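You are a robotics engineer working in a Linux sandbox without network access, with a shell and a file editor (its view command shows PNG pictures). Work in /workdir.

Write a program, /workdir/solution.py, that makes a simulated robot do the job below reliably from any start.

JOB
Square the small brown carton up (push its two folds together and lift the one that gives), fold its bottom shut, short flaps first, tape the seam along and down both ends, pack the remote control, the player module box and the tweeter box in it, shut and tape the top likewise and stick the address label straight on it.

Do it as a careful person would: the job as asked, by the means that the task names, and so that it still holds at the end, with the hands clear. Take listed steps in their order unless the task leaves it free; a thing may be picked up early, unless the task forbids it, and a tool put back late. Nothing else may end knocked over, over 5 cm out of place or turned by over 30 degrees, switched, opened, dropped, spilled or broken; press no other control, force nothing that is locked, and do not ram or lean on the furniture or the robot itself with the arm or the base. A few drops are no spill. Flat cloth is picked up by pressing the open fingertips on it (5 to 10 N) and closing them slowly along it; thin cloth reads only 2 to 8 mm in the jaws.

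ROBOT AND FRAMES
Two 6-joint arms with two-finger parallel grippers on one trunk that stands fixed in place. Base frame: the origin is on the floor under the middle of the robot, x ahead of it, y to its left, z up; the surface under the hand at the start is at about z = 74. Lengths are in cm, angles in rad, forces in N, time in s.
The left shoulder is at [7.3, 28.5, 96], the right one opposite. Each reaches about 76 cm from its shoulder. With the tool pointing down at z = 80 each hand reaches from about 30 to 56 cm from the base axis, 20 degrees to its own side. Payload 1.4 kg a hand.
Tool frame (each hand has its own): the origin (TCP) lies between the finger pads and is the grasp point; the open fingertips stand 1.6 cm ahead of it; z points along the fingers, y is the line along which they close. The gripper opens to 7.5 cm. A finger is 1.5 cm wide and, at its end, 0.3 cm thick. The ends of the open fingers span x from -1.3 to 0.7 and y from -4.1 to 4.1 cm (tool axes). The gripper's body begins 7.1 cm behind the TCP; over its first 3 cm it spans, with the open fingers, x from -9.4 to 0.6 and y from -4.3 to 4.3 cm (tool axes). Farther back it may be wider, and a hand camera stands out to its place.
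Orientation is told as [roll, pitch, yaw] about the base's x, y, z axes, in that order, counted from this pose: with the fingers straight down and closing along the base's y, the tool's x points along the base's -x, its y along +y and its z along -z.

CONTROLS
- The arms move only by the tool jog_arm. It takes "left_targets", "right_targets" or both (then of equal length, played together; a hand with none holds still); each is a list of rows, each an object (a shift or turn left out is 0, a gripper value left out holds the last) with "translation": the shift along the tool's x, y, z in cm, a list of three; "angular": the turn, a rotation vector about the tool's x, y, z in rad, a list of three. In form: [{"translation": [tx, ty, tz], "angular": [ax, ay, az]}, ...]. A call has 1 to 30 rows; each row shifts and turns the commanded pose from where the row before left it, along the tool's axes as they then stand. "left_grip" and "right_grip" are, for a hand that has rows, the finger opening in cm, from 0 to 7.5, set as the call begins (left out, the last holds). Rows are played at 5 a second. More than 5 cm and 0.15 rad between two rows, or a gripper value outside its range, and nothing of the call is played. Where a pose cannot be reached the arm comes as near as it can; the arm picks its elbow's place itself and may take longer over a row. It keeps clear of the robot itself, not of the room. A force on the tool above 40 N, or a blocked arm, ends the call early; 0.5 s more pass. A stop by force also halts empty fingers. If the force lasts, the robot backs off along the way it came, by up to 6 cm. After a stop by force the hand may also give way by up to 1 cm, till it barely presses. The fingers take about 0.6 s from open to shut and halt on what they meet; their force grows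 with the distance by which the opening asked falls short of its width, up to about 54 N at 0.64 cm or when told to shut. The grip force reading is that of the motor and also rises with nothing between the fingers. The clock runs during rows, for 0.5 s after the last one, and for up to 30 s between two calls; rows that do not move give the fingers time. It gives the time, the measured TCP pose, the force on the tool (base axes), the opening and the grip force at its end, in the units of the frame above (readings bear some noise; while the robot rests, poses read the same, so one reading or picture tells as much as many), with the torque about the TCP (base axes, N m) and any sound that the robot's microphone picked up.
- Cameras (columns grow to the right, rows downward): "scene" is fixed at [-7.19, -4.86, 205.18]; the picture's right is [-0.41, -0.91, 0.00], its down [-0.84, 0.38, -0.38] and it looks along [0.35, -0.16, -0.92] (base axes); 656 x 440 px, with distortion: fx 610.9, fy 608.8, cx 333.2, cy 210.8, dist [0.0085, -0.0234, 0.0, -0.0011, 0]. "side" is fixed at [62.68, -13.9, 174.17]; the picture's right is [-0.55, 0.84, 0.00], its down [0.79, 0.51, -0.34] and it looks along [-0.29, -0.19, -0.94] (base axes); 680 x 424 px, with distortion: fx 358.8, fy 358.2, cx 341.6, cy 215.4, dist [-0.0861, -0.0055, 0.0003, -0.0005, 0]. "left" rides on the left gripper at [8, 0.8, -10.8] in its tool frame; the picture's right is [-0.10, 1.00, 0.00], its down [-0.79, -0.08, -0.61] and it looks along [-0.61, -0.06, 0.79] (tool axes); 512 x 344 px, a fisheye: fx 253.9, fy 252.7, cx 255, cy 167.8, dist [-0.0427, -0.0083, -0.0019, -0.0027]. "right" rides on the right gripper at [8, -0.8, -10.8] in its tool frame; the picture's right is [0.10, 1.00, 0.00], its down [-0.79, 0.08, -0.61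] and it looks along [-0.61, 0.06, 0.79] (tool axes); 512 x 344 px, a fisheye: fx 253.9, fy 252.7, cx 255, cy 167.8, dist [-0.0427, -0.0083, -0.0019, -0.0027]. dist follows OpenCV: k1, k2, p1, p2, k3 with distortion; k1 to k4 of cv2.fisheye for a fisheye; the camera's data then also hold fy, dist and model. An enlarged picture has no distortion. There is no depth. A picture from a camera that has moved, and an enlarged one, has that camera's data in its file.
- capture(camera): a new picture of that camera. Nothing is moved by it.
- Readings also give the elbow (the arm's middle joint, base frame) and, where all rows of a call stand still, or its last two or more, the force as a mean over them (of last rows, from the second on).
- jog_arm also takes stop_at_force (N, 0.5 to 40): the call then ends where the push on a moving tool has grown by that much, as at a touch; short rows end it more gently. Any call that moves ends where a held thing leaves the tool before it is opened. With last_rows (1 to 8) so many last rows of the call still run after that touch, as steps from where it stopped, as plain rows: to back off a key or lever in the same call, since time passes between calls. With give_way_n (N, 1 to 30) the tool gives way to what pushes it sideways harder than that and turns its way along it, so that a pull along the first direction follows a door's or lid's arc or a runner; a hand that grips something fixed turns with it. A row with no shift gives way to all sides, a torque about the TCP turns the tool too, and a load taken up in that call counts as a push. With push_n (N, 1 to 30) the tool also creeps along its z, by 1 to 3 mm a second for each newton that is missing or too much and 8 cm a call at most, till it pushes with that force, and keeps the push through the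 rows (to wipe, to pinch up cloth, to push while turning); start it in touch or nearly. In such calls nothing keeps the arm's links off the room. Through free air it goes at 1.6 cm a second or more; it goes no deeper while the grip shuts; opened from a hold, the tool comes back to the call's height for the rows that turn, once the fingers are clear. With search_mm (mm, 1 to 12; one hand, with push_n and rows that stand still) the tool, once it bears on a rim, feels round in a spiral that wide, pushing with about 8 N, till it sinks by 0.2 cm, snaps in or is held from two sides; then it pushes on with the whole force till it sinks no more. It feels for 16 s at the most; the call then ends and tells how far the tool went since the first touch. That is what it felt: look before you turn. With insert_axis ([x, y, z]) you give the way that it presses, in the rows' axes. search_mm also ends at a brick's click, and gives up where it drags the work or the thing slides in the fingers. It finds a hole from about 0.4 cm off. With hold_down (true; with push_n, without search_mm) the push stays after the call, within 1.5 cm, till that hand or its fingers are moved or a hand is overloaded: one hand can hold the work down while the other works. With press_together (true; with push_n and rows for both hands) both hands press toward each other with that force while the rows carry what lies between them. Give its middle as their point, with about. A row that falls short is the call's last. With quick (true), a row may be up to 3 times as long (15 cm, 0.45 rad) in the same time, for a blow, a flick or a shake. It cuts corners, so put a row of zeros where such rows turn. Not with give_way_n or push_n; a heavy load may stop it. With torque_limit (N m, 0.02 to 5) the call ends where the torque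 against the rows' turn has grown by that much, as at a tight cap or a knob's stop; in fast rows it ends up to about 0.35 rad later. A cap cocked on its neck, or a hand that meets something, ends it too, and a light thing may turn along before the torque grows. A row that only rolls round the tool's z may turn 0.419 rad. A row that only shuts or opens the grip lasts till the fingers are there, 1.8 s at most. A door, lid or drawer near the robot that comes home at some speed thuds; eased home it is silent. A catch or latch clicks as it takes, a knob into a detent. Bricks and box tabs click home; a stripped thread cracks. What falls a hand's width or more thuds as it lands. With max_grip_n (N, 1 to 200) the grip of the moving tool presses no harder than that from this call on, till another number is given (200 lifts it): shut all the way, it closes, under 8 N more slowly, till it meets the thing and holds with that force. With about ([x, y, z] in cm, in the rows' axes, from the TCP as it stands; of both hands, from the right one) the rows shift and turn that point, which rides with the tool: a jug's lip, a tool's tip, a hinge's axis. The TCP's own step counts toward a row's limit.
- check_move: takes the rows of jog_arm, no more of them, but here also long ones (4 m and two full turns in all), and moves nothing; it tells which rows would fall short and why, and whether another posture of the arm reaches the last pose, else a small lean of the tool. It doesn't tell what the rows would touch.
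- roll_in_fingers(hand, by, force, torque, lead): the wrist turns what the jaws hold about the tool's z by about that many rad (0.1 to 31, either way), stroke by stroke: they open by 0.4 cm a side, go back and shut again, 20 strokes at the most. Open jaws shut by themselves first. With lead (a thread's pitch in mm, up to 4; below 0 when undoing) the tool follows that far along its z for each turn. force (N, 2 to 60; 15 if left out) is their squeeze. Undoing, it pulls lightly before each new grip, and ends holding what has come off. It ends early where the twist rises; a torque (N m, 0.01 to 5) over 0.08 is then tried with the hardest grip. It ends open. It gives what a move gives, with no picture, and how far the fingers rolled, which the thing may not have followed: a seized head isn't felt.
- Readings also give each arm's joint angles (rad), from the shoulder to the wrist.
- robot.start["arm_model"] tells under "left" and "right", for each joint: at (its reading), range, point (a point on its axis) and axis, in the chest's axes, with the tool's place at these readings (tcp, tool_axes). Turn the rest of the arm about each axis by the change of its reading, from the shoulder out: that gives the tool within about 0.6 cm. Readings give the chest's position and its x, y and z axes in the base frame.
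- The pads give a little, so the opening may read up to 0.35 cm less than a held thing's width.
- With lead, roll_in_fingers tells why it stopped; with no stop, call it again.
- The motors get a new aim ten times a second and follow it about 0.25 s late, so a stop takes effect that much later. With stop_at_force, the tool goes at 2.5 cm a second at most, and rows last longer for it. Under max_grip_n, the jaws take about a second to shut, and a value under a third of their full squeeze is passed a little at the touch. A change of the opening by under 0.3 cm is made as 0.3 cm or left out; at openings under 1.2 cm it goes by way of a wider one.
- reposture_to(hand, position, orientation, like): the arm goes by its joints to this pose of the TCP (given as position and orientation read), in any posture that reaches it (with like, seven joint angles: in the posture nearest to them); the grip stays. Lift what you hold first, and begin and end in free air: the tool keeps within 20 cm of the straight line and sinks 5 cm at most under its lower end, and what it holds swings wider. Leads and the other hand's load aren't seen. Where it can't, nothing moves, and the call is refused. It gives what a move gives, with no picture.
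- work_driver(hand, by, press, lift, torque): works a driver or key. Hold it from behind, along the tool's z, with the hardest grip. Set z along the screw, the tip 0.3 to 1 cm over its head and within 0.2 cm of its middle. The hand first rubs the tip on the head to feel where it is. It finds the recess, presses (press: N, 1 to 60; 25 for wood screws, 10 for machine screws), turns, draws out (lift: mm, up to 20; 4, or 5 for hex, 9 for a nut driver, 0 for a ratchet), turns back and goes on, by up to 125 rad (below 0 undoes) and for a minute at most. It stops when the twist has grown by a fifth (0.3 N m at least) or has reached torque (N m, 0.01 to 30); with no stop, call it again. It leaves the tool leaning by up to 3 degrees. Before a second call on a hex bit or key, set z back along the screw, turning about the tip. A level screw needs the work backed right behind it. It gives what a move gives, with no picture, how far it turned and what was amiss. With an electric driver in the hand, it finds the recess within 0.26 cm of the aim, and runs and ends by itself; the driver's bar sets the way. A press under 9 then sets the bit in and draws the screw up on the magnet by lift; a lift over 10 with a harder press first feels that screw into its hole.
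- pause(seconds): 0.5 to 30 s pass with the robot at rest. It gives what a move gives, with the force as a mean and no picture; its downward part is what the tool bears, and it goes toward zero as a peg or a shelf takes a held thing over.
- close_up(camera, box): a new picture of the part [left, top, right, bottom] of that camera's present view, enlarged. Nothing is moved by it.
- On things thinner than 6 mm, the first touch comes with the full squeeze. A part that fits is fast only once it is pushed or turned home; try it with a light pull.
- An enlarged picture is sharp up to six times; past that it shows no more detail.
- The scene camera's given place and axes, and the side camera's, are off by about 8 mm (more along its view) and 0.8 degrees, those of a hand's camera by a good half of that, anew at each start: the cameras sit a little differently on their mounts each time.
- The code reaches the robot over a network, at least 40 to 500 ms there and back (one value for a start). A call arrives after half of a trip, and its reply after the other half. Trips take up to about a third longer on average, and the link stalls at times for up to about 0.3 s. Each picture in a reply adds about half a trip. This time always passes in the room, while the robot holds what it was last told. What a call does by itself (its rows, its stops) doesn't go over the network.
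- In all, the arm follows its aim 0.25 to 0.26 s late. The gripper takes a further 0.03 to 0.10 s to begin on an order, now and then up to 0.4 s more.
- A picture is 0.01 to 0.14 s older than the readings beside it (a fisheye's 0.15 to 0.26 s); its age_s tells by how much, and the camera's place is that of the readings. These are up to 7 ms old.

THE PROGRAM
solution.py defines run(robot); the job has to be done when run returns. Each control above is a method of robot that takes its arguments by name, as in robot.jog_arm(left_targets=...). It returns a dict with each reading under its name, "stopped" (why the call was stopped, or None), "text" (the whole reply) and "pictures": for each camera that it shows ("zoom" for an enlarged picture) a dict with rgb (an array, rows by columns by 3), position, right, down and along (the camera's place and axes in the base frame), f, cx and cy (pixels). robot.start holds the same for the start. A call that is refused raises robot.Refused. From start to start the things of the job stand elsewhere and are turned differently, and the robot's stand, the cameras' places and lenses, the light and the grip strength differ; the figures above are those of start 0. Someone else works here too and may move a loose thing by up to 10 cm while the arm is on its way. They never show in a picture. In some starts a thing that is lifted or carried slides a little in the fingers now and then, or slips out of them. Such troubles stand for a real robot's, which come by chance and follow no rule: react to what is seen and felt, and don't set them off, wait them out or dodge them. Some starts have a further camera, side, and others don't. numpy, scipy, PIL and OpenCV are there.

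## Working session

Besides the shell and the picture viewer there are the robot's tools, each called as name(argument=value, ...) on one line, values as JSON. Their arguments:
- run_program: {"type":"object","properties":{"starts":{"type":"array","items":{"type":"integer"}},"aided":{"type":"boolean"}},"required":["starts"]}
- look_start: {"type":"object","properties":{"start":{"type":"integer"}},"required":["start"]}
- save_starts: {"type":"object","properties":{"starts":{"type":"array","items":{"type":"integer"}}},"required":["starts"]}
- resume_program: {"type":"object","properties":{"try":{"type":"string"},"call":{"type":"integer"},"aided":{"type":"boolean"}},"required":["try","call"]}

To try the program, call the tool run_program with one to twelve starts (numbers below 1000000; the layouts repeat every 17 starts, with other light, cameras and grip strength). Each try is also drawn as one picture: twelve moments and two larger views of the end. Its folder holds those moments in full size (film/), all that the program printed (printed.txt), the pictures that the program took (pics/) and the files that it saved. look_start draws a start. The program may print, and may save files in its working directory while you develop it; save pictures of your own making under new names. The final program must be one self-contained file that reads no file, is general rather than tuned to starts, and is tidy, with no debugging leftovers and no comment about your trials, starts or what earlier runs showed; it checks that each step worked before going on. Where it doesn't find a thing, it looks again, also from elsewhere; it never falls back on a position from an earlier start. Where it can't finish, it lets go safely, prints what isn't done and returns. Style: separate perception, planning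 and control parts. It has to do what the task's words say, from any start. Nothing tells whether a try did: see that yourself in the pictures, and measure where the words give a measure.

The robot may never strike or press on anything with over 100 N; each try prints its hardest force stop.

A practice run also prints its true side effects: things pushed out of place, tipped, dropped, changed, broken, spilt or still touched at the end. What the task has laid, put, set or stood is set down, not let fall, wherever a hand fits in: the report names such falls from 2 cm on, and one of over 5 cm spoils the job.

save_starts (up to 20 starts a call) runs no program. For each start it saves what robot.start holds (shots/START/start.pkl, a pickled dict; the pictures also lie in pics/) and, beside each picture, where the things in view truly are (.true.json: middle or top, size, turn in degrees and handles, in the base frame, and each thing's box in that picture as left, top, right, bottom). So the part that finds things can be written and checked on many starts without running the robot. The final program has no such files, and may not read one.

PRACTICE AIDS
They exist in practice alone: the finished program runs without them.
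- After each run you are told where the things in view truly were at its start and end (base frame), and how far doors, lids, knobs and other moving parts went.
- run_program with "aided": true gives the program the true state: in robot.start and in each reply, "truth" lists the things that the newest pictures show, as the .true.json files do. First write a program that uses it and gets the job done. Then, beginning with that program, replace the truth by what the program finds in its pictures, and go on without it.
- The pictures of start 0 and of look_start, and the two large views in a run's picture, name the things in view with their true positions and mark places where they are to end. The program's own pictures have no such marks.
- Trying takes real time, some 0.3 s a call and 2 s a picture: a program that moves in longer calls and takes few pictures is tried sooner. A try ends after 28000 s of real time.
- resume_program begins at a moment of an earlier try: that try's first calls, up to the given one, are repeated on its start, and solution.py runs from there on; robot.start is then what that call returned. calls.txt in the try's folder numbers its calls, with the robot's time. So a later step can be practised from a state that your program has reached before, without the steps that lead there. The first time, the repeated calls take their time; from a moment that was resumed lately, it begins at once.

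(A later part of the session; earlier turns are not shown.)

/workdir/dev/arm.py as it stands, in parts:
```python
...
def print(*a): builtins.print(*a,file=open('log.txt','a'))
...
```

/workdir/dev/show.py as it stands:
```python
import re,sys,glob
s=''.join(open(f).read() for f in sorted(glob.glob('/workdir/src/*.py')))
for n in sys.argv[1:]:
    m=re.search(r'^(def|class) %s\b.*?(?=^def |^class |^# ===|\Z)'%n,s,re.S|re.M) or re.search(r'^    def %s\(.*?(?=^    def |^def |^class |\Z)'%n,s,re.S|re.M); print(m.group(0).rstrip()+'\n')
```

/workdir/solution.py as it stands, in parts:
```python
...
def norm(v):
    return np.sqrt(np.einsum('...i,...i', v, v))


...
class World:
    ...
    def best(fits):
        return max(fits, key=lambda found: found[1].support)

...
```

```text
truly, at the start (base frame, cm): small brown carton middle [23.8, -21.7, 74.2], turned -123.0 degrees; remote control middle [48.5, -17.2, 74.9], turned -143.0 degrees; small brown carton inside top [20.3, -19.4, 81.3], turned -123.0 degrees; player module box middle [49.4, 7.7, 75.4], turned -43.0 degrees; tweeter box middle [33.3, -6.3, 75.8], turned 35.0 degrees; address label middle [52.7, -6.1, 81.5], turned -136.0 degrees; small brown carton left top flap middle [32.2, -23.6, 74.8], turned to 0.0 degrees (shut 90.0, open 0.0); small brown carton front top flap middle [30.9, -26.3, 74.2], turned to 0.0 degrees (shut 90.0, open 0.0); carton leaflet middle [50.6, -45.7, 87.3], turned -127.0 degrees; small brown carton back top flap middle [23.2, -38.0, 75.1], turned to 0.0 degrees (shut 90.0, open 0.0); small brown carton left wall middle [25.5, -19.2, 74.8], turned to 2.0 degrees (shut 90.0, open 0.0); small brown carton left bottom flap middle [18.8, -14.9, 74.8], turned to 0.0 degrees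 (shut 90.0, open 0.0); small brown carton front bottom flap middle [16.8, -17.2, 74.2], turned to 0.0 degrees (shut 90.0, open 0.0); small brown carton back wall middle [16.2, -33.5, 75.1], turned to 178.0 degrees (shut 90.0, open 0.0); label feeder middle [55.0, -8.5, 77.7], turned -136.0 degrees; small brown carton back bottom flap middle [9.2, -28.9, 75.1], turned to 0.0 degrees (shut 90.0, open 0.0)
truly, at the end (base frame, cm): small brown carton middle [44.9, -22.6, 79.0], turned -96.0 degrees; address label middle [34.6, -21.5, 84.0], turned 176.0 degrees; small brown carton back top flap middle [34.2, -21.4, 83.8], turned to 90.3 degrees (shut 90.0, open 0.0); small brown carton right top flap middle [37.0, -28.4, 83.4], turned to 90.0 degrees (shut 90.0, open 0.0); small brown carton front top flap middle [41.3, -22.2, 83.8], turned to 90.3 degrees (shut 90.0, open 0.0); small brown carton back wall middle [30.6, -21.0, 79.0], turned to 89.8 degrees (shut 90.0, open 0.0); small brown carton left top flap middle [38.4, -15.2, 83.4], turned to 90.0 degrees (shut 90.0, open 0.0); small brown carton right wall middle [36.6, -31.9, 79.0], turned to 90.2 degrees (shut 90.0, open 0.0); small brown carton left wall middle [38.8, -11.7, 79.0], turned to 90.2 degrees (shut 90.0, open 0.0); carton leaflet middle [50.7, -45.8, 87.3], turned -127.0 degrees; label feeder middle [55.0, -8.4, 77.7], turned -137.0 degrees
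truly, parts that move: small brown carton left top flap turns from 90 (shut) to 0 (open) degrees: 0 at the start, -0.7 to 115.4 on the way, 90 at the end; small brown carton front top flap turns from 90 (shut) to 0 (open) degrees: 0 at the start, -0.7 to 90.3 on the way, 90.3 at the end; small brown carton back top flap turns from 90 (shut) to 0 (open) degrees: 0 at the start, -12.8 to 90.4 on the way, 90.3 at the end; small brown carton left wall turns from 90 (shut) to 0 (open) degrees: 2 at the start, 2 to 135 on the way, 90.2 at the end; small brown carton left bottom flap turns from 90 (shut) to 0 (open) degrees: 0 at the start, -1 to 127.8 on the way, 89.7 at the end; small brown carton front bottom flap turns from 90 (shut) to 0 (open) degrees: 0 at the start, -1.1 to 90.4 on the way, 90 at the end; small brown carton back wall turns from 90 (shut) to 0 (open) degrees: 178 at the start, 45 to 178 on the way, 89.8 at the end; small brown carton back bottom flap turns from 90 (shut) to 0 (open) degrees: 0 at the start, -10.3 to 90.4 on the way, 90 at the end

start 433: the program ran to its end; ended at 1269 s after 960 calls; force stops 0; side effects: none; picture: runs/089_start433/film.png
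truly, at the start (base frame, cm): remote control middle [42.3, 6.7, 74.9], turned 12.0 degrees; small brown carton inside top [33.4, -24.7, 81.3], turned -150.0 degrees; player module box middle [31.7, -5.5, 75.4], turned -50.0 degrees; tweeter box middle [48.3, -6.5, 75.8], turned -124.0 degrees; address label middle [56.2, -11.2, 81.5], turned -117.0 degrees; small brown carton left wall middle [38.1, -26.9, 74.8], turned to 2.0 degrees (shut 90.0, open 0.0); small brown carton left bottom flap middle [34.1, -19.9, 74.8], turned to 0.0 degrees (shut 90.0, open 0.0); small brown carton front bottom flap middle [31.3, -21.1, 74.2], turned to 0.0 degrees (shut 90.0, open 0.0); small brown carton back wall middle [23.3, -35.3, 75.1], turned to 178.0 degrees (shut 90.0, open 0.0); small brown carton left top flap middle [42.0, -33.8, 74.8], turned to 0.0 degrees (shut 90.0, open 0.0); small brown carton front top flap middle [39.6, -35.7, 74.2], turned to 0.0 degrees (shut 90.0, open 0.0); small brown carton back bottom flap middle [19.2, -28.0, 75.1], turned to 0.0 degrees (shut 90.0, open 0.0); small brown carton back top flap middle [27.5, -42.6, 75.1], turned to 0.0 degrees (shut 90.0, open 0.0); small brown carton right wall middle [20.7, -36.8, 74.4], turned to 2.0 degrees (shut 90.0, open 0.0); small brown carton right bottom flap middle [16.7, -29.9, 74.4], turned to -0.0 degrees (shut 90.0, open 0.0); small brown carton right top flap middle [24.7, -43.7, 74.4], turned to -0.0 degrees (shut 90.0, open 0.0)
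truly, at the end (base frame, cm): small brown carton middle [45.3, -20.3, 79.0], turned -93.0 degrees; address label middle [35.1, -19.6, 84.0], turned 178.0 degrees; small brown carton back top flap middle [34.5, -19.6, 83.8], turned to 90.3 degrees (shut 90.0, open 0.0); small brown carton right top flap middle [37.7, -26.4, 83.4], turned to 90.0 degrees (shut 90.0, open 0.0); small brown carton front top flap middle [41.8, -20.0, 83.8], turned to 90.3 degrees (shut 90.0, open 0.0); small brown carton back wall middle [31.0, -19.4, 79.0], turned to 90.2 degrees (shut 90.0, open 0.0); small brown carton left top flap middle [38.6, -13.2, 83.4], turned to 90.0 degrees (shut 90.0, open 0.0); small brown carton right wall middle [37.5, -30.0, 79.0], turned to 89.8 degrees (shut 90.0, open 0.0); small brown carton left wall middle [38.8, -9.7, 79.0], turned to 89.8 degrees (shut 90.0, open 0.0); label feeder middle [59.1, -12.7, 77.7], turned -117.0 degrees; carton leaflet middle [43.5, -59.0, 87.3], turned -128.0 degrees; red tape gun middle [5.4, -54.2, 76.9], turned -8.0 degrees
truly, parts that move: small brown carton left wall turns from 90 (shut) to 0 (open) degrees: 2 at the start, 2 to 135 on the way, 89.8 at the end; small brown carton left bottom flap turns from 90 (shut) to 0 (open) degrees: 0 at the start, -0.3 to 130.2 on the way, 89.7 at the end; small brown carton front bottom flap turns from 90 (shut) to 0 (open) degrees: 0 at the start, -1.3 to 90.4 on the way, 90 at the end; small brown carton back wall turns from 90 (shut) to 0 (open) degrees: 178 at the start, 45 to 178 on the way, 90.2 at the end; small brown carton left top flap turns from 90 (shut) to 0 (open) degrees: 0 at the start, 0 to 117.5 on the way, 90 at the end; small brown carton front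 top flap turns from 90 (shut) to 0 (open) degrees: 0 at the start, -0.4 to 90.3 on the way, 90.3 at the end; small brown carton back bottom flap turns from 90 (shut) to 0 (open) degrees: 0 at the start, -10.1 to 90.4 on the way, 90 at the end; small brown carton back top flap turns from 90 (shut) to 0 (open) degrees: 0 at the start, -11.1 to 90.4 on the way, 90.3 at the end
```

```bash
cd /workdir; wc -c runs/089_*/printed.txt | head -12; cmp solution.py runs/089_start430/solution.py && echo same
cat > tmp/inside.py <<'E'
import glob,cv2,numpy as np,sys,json
t=[]
for d in sorted(glob.glob(f'/workdir/runs/{sys.argv[1]}_start*')):
    fs=sorted(glob.glob(d+'/pics/*_right.png'),key=lambda f:int(f.split('/')[-1].split('_')[0])); best=(-1,None,None)
    for f in fs[len(fs)//2:]:
        im=cv2.imread(f); h=cv2.cvtColor(cv2.blur(im,(3,3)),cv2.COLOR_BGR2HSV)
        g=(h[...,0]>45)&(h[...,0]<80)&(h[...,1]>90)&(h[...,2]>18); b=(h[...,0]>103)&(h[...,0]<125)&(h[...,1]>140)&(h[...,2]>25)
        if g.sum()<60 or b.sum()<60: continue
        cg,cb=np.median(np.argwhere(g),0),np.median(np.argwhere(b),0)
        if np.linalg.norm(cg-cb)>110: continue
        j=json.load(open(f[:-4]+'.json')); c=(cg+cb)/2
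        x,y=(c[1]-j['cx'])/j['f'],(c[0]-j['cy'])/j['f']; a=np.hypot(x,y)+1e-6
        ray=np.cos(a)*np.array(j['along'])+np.sin(a)*(x*np.array(j['right'])+y*np.array(j['down']))/a
        s=-ray[2]+.1*min(g.sum(),b.sum(),700)/700
        if s>best[0]: best=(s,f,c)
    if best[1] is None: t.append(np.zeros((300,360,3),np.uint8)); continue
    im=cv2.getRectSubPix(cv2.imread(best[1]),(240,200),(float(best[2][1]),float(best[2][0]))); im=cv2.resize(im,(360,300)); im=np.clip(im*(95/np.median(im[...,2])),0,255).astype(np.uint8)
    cv2.putText(im,d[-3:]+' '+best[1].split('/')[-1][:-10],(4,22),0,.7,(0,255,255),2); t.append(im)
while len(t)%4: t.append(0*t[0])
cv2.imwrite(f'/workdir/tmp/inside{sys.argv[1]}.png',np.vstack([np.hstack(t[i:i+4]) for i in range(0,len(t),4)]))
E
python3 tmp/inside.py 089; python3 tmp/inside.py 088; python3 dev/ends.py 089; cp tmp/a.png tmp/ends089.png; cat dev/ends.py
```

```text
0 runs/089_start413/printed.txt
0 runs/089_start424/printed.txt
0 runs/089_start425/printed.txt
0 runs/089_start426/printed.txt
0 runs/089_start427/printed.txt
0 runs/089_start428/printed.txt
0 runs/089_start429/printed.txt
0 runs/089_start430/printed.txt
0 runs/089_start431/printed.txt
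0 runs/089_start432/printed.txt
0 runs/089_start433/printed.txt
0 total
same
"""ends.py run : the last large hand view of each start's film -> tmp/a.png"""
import sys,glob,cv2,numpy as np
t=[]
for d in sorted(glob.glob('/workdir/runs/%s_start*'%sys.argv[1])):
    im=cv2.imread(d+'/film.png'); im=im[600:900,720:1200].copy()
    cv2.putText(im,d.split('start')[-1],(4,290),0,.9,(255,255,255),2); t.append(im)
while len(t)%3: t.append(0*t[0])
cv2.imwrite('/workdir/tmp/a.png',np.vstack([np.hstack(t[i:i+3]) for i in range(0,len(t),3)]))
```

View /workdir/tmp/inside089.png

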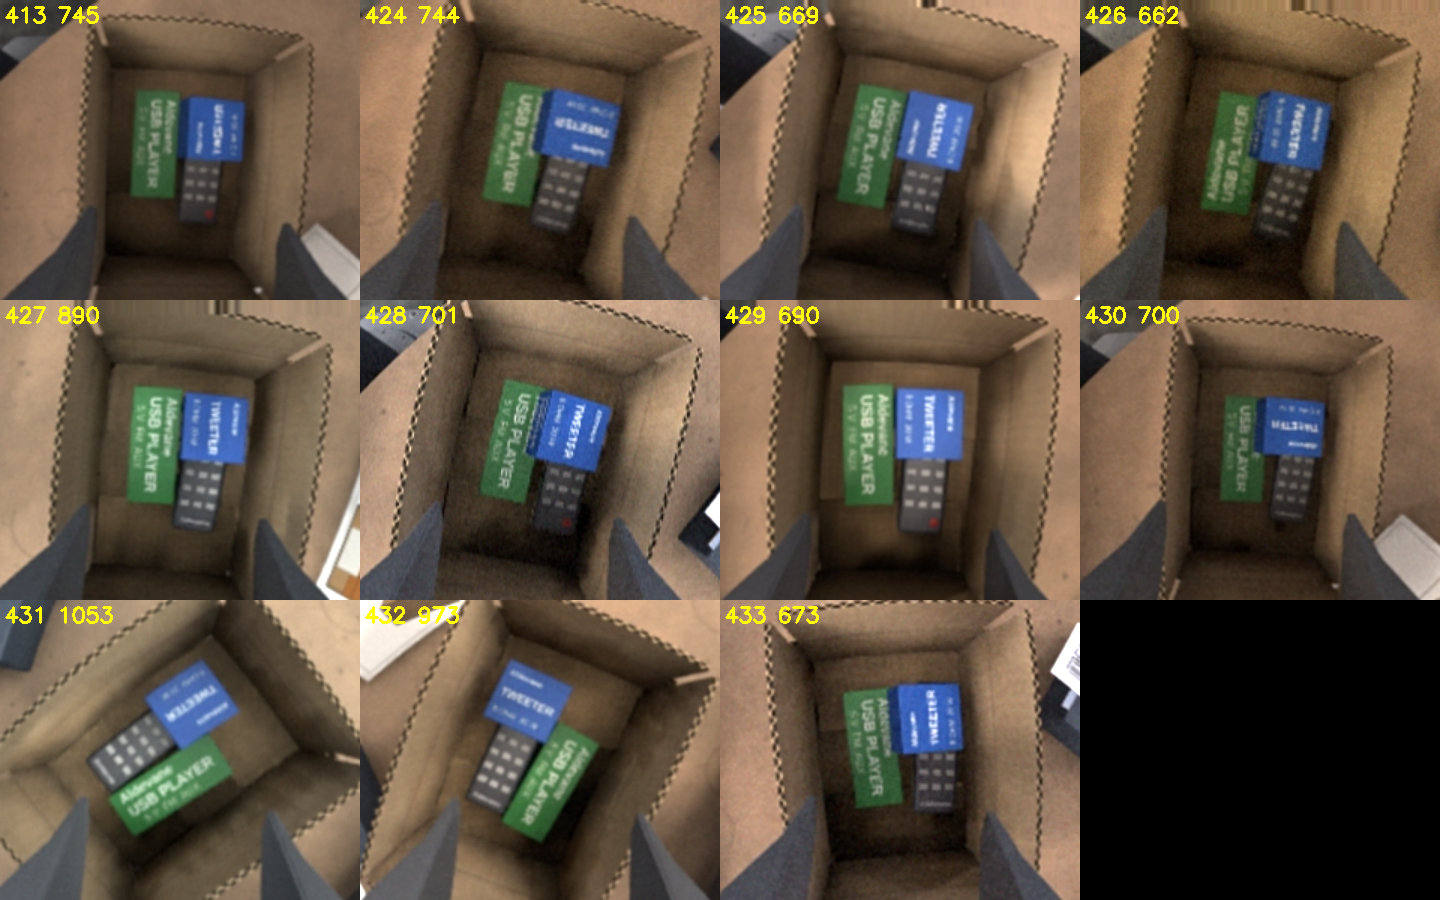

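View /workdir/tmp/ends089.png

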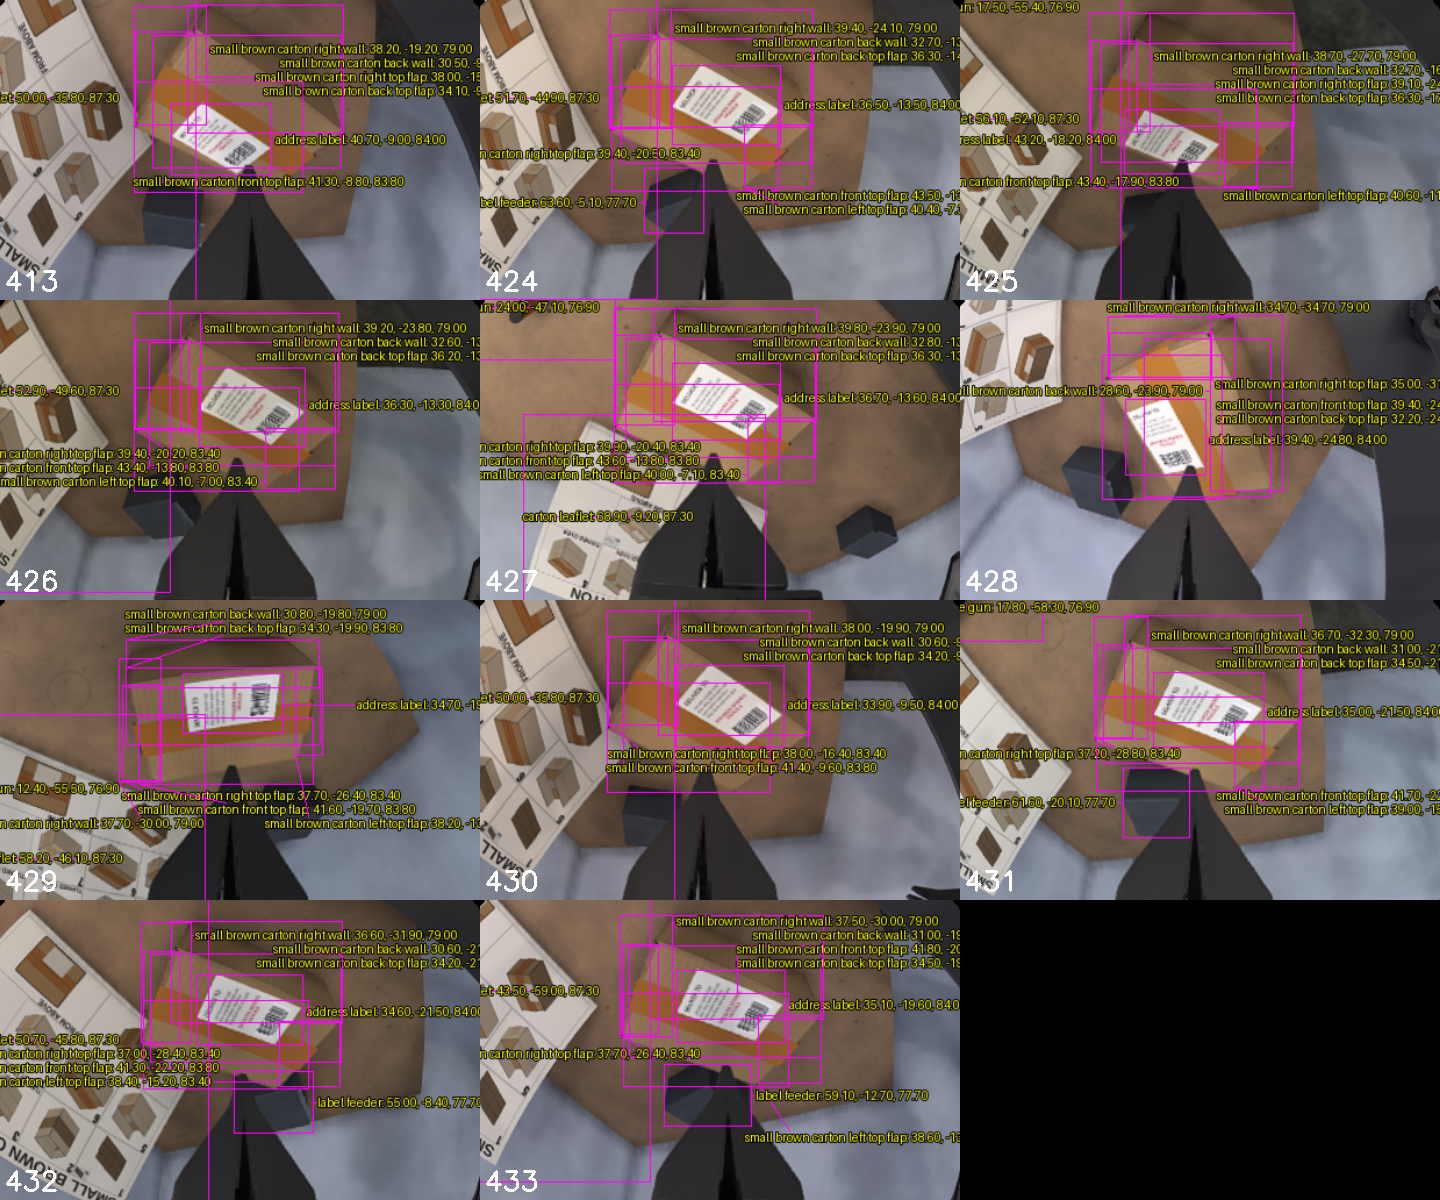

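```bash
cd /workdir; python3 dev/show.py shows_tape; grep -n "shows_tape" -B6 -A3 dev/sol.py | tail -24
cat > tmp/tails.py <<'E'
import glob,cv2,numpy as np,sys,json
rows=[]
for d in sorted(glob.glob('/workdir/runs/089_start*')):
    fs=sorted(glob.glob(d+'/pics/*.png'),key=lambda f:int(f.split('/')[-1].split('_')[0])); num=lambda f:int(f.split('/')[-1].split('_')[0])
    R=[f for f in fs if f.endswith('_right.png')]; held=[]
    for f in R:
        im=cv2.imread(f).astype(float); c=im[120:300,190:320]; red=((c[...,2]>2.2*c[...,1])&(c[...,2]>40)&(c[...,0]>.7*c[...,1])).mean()
        held.append(red>.2)
    ends=[i for i in range(len(R)-1) if held[i] and not any(held[i+1:i+4])]
    print(d[-3:],[num(R[i]) for i in ends])
    row=[]
    for i in ends:
        best=None
        for f in R[i+1:i+4]:
            j=json.load(open(f[:-4]+'.json')); a=np.array(j['along'])
            s=a[1]+a[2]*.3
            if best is None or s>best[0]: best=(s,f)
        im=cv2.imread(best[1])[40:260,106:406]; im=np.clip(im*(115/np.median(im[...,2])),0,255).astype(np.uint8); im=cv2.resize(im,(200,146))
        cv2.putText(im,d[-3:]+' %d'%num(best[1]),(2,12),0,.45,(0,255,255),1); row.append(im)
    rows+=row
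while len(rows)%8: rows.append(0*rows[0])
cv2.imwrite('/workdir/tmp/tails089.png',np.vstack([np.hstack(rows[i:i+8]) for i in range(0,len(rows),8)]))
E
python3 tmp/tails.py
```

```text
def shows_tape(carton, pictures):
    """Whether tape runs up the right end wall and along the seam past its middle."""
    wall = carton.top @ shift(LENGTH / 2 + CARD) @ turn(Y, QUARTER)
    return all(tape_at([*wall @ shift([3.9, 1.6]), *carton.top @ shift([8.8, 5.9, 3, 0])], carton, pictures))

1179-        middle, beside = (pick(picture.colours, picture.project(points[some])) @ [1, -2, 0] for points, some in zip(strips, shown))
1180-        return np.median(middle) - np.median(beside)
1181-
1182-    return [max(contrast(picture, spot) for picture in pictures) > .055 for spot in spots]
1183-
1184-
1185:def shows_tape(carton, pictures):
1186-    """Whether tape runs up the right end wall and along the seam past its middle."""
1187-    wall = carton.top @ shift(LENGTH / 2 + CARD) @ turn(Y, QUARTER)
1188-    return all(tape_at([*wall @ shift([3.9, 1.6]), *carton.top @ shift([8.8, 5.9, 3, 0])], carton, pictures))
--
3213-    world = work.world
3214-    if not world.carton.is_shut:
3215-        return False
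3216-    world.carton = world.carton.folded(dict(enumerate(SHUT)))
3217-    pictures = work.peer(apply(world.carton.top, 7 * X), rotate(world.carton.foot, X + Z))
3218-    work.sight('carton', pictures)
3219:    return shows_tape(world.carton, pictures)
3220-
3221-
3222-def seal(work):
413 []
424 []
425 []
426 []
427 []
428 []
429 []
430 []
431 []
432 []
433 []Traceback (most recent call last):
  File "/workdir/tmp/tails.py", line 22, in <module>
    cv2.imwrite('/workdir/tmp/tails089.png',np.vstack([np.hstack(rows[i:i+8]) for i in range(0,len(rows),8)]))
                                            ~~~~~~~~~^^^^^^^^^^^^^^^^^^^^^^^^^^^^^^^^^^^^^^^^^^^^^^^^^^^^^^^^
    return _nx.concatenate(arrs, 0, dtype=dtype, casting=casting)
           ~~~~~~~~~~~~~~~^^^^^^^^^^^^^^^^^^^^^^^^^^^^^^^^^^^^^^^
ValueError: need at least one array to concatenate
```

View /workdir/tmp/tails089.png

```text
The path /workdir/tmp/tails089.png does not exist. Please provide a valid path.
```

```bash
cd /workdir; cat > tmp/tails.py <<'E'
import glob,cv2,numpy as np,sys,json
rows=[]
num=lambda f:int(f.split('/')[-1].split('_')[0])
for d in sorted(glob.glob('/workdir/runs/089_start*')):
    fs=sorted(glob.glob(d+'/pics/*.png'),key=num); cams=[f.split('_')[-1][:-4] for f in fs]; found=[]
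    for i,f in enumerate(fs):
        if cams[i]!='right' or num(f)<150: continue
        j=json.load(open(f[:-4]+'.json')); a,p=np.array(j['along']),np.array(j['position'])
        hit=p+a*(84-p[2])/a[2]
        if a@[0,.707,-.707]>.93 and 28<hit[0]<52 and -42<hit[1]<-5 and 23<np.linalg.norm(hit-p)<40:
            im=cv2.imread(f)[70:290,126:386]; c=im[70:130,100:160].astype(float)
            o=np.log((c[...,2]+2)/(c[...,0]+2)); base=np.median(np.log((im[...,2]+2.)/(im[...,0]+2.)))
            if (o>base+.3).mean()>.3: found.append((f,im))
    print(d[-3:],[num(f) for f,_ in found])
    for f,im in found:
        im=cv2.resize(np.clip(im*(115/np.median(im[...,2])),0,255).astype(np.uint8),(190,160))
        cv2.putText(im,d[-3:]+' %d'%num(f),(2,14),0,.5,(0,255,255),2); rows.append(im)
while len(rows)%8: rows.append(0*rows[0])
cv2.imwrite('/workdir/tmp/tails089.png',np.vstack([np.hstack(rows[i:i+8]) for i in range(0,len(rows),8)]))
E
python3 tmp/tails.py
```

```text
413 [890, 941, 948, 954]
424 [889, 939, 946, 952, 1002, 1009]
425 [813, 864, 871, 877, 927, 934]
426 [804, 856, 863, 869, 920, 927]
427 [1033, 1041, 1047, 1098, 1106, 1112, 1161, 1212, 1275, 1282]
428 [849, 899, 906, 912, 962]
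429 [1030, 1081, 1088, 1094, 1144, 1151]
430 [850, 900, 907, 913]
431 [1255, 1262, 1268, 1319, 1326]
432 [1125, 1176, 1250, 1257]
433 [832, 896, 903, 909, 959, 966]
```

View /workdir/tmp/tails089.png

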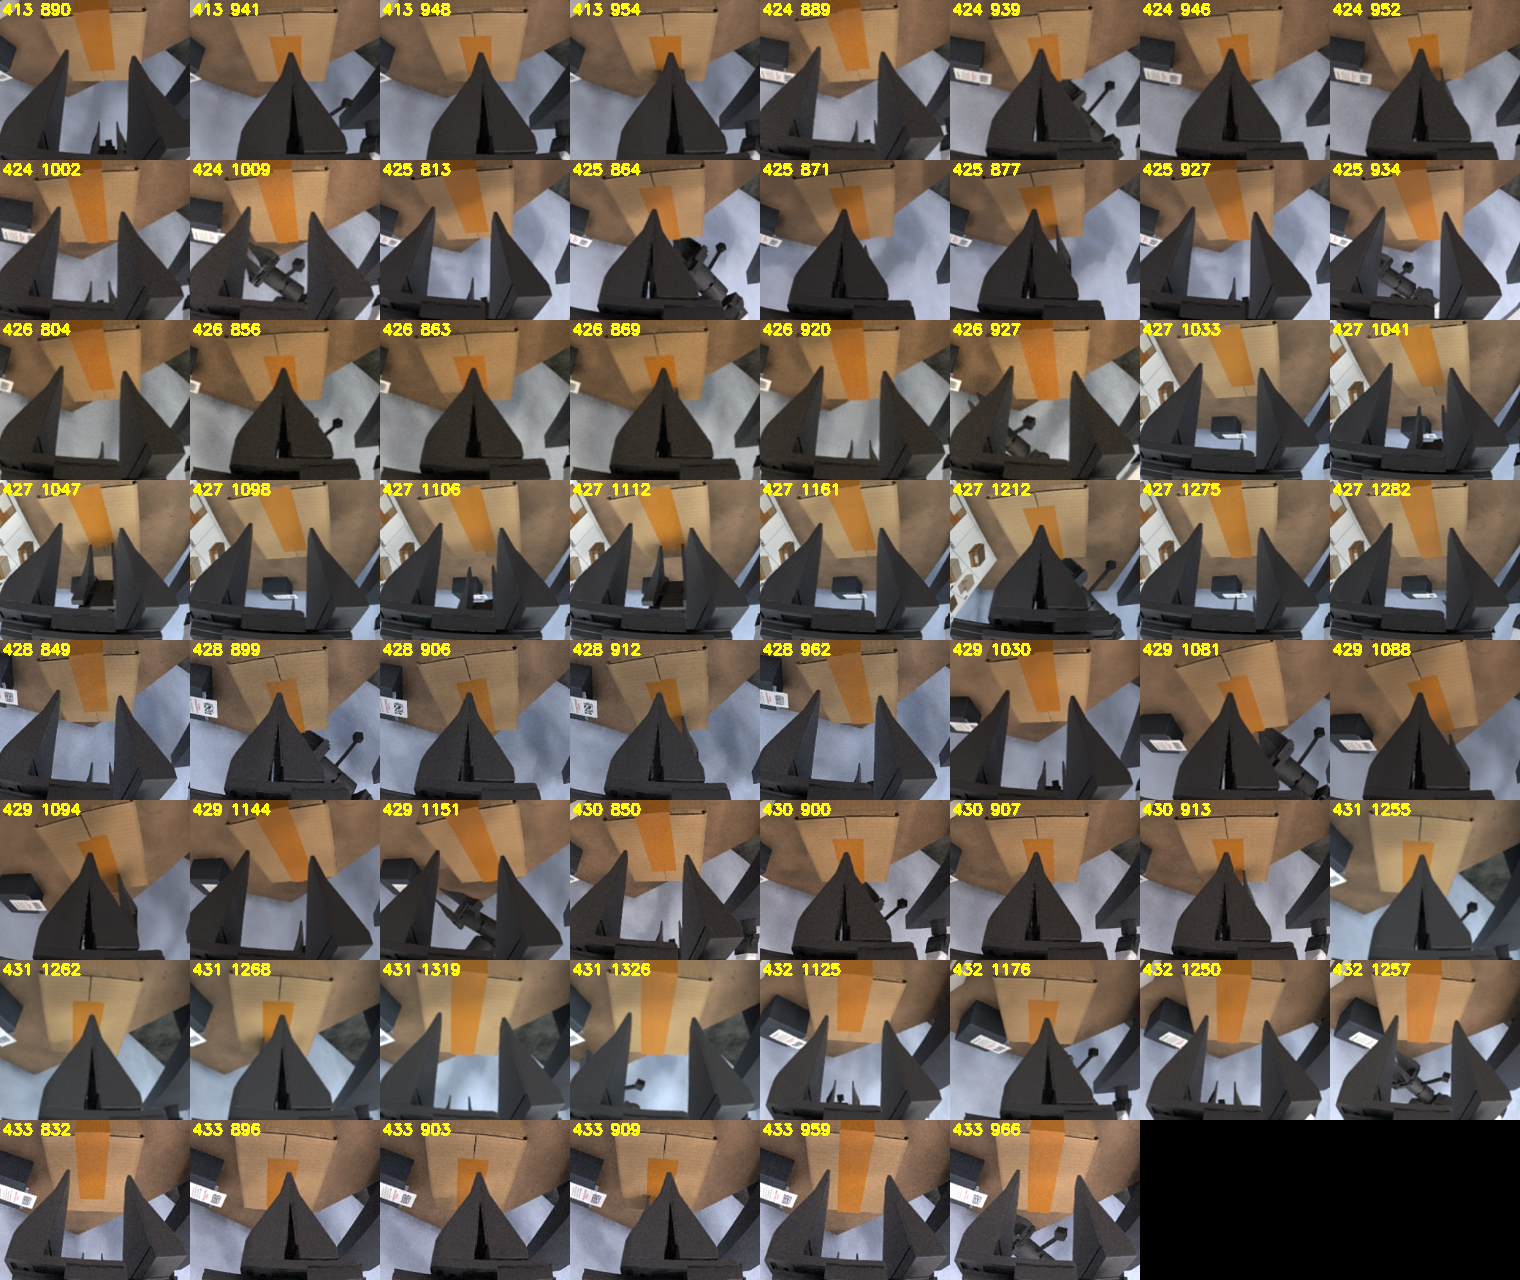

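View /workdir/tmp/inside088.png

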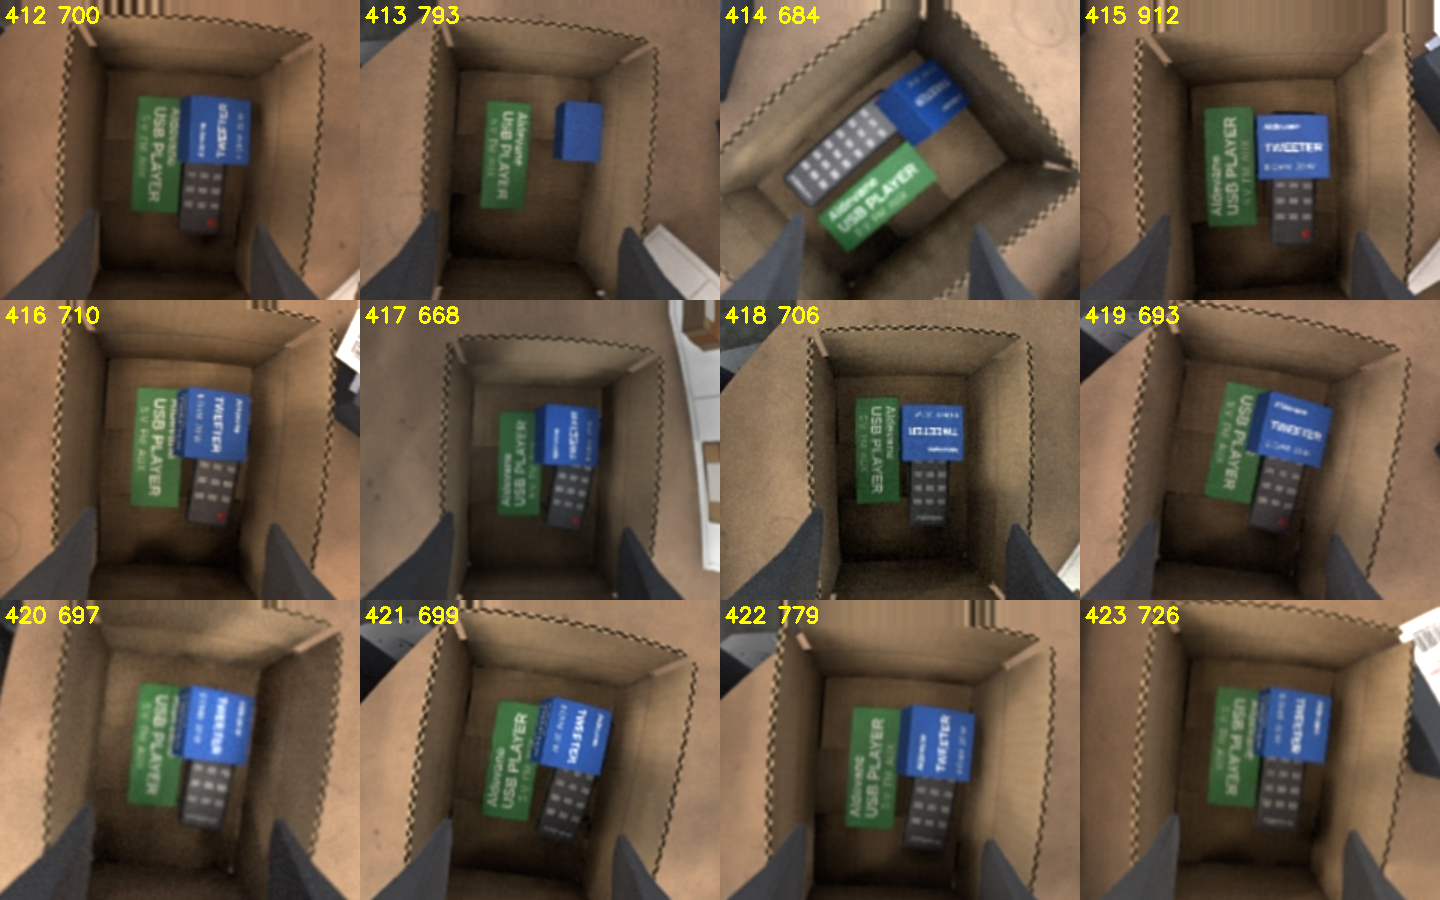

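```bash
cd /workdir; cat > tmp/tails2.py <<'E'
import glob,cv2,numpy as np
want={413:(890,1004),424:(889,1002),425:(813,927),426:(804,920),427:(1161,1275),428:(849,962),429:(1030,1144),430:(850,963),431:(1204,1319),432:(1125,1250),433:(832,959)}
num=lambda f:int(f.split('/')[-1].split('_')[0]); rows=[]
for s,ns in list(want.items())+[(427,(1033,1098))]:
    fs=glob.glob(f'/workdir/runs/089_start{s}/pics/*_right.png')
    for n in ns:
        f=min(fs,key=lambda f:abs(num(f)-n)); im=cv2.imread(f)[0:190,146:366]
        im=cv2.resize(np.clip(255*(im/255*(.35*255/np.median(im[:60,:,2])))**.9,0,255).astype(np.uint8),(253,218))
        cv2.putText(im,f'{s} {num(f)}',(2,212),0,.5,(0,255,255),2); rows.append(im)
cv2.imwrite('/workdir/tmp/tails089b.png',np.vstack([np.hstack(rows[i:i+6]) for i in range(0,24,6)]))
E
python3 tmp/tails2.py; grep -nE "open\(|pickle|truth|aided|imwrite|print\(" solution.py
```

```text
2043:def footprint(calibration, ways, numbers):
2841:    set_aside(work, hindrance, footprint(work.calibration, ways, numbers) + work_zone(work.spot))
3394:            print(f'Stopped because {trouble}. Not done: ' + '; '.join(what for what, _ in STEPS[number:]) + '.')
```

View /workdir/tmp/tails089b.png

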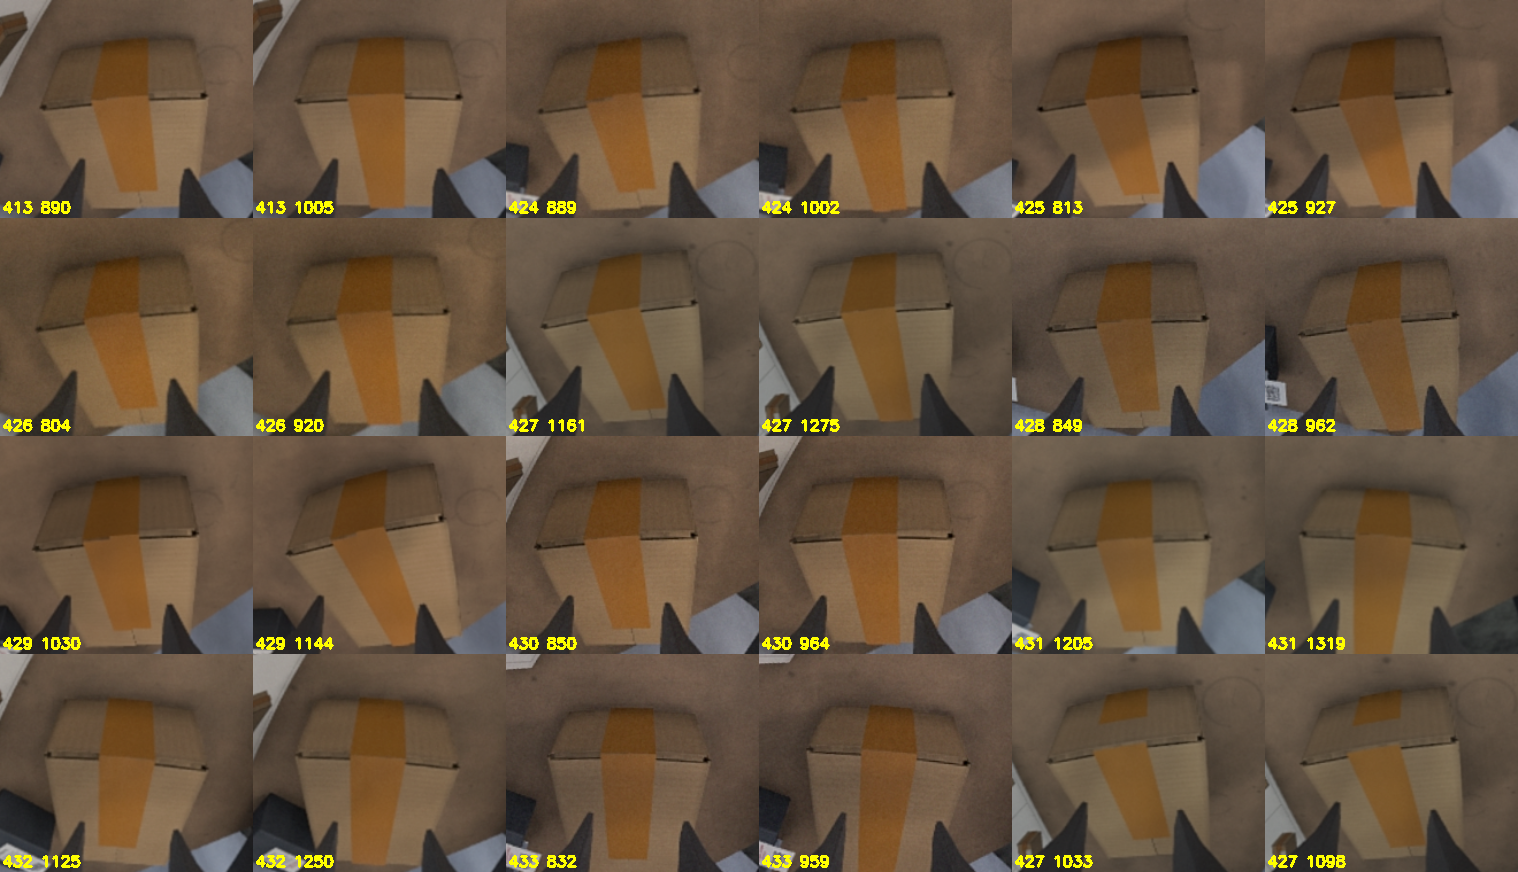

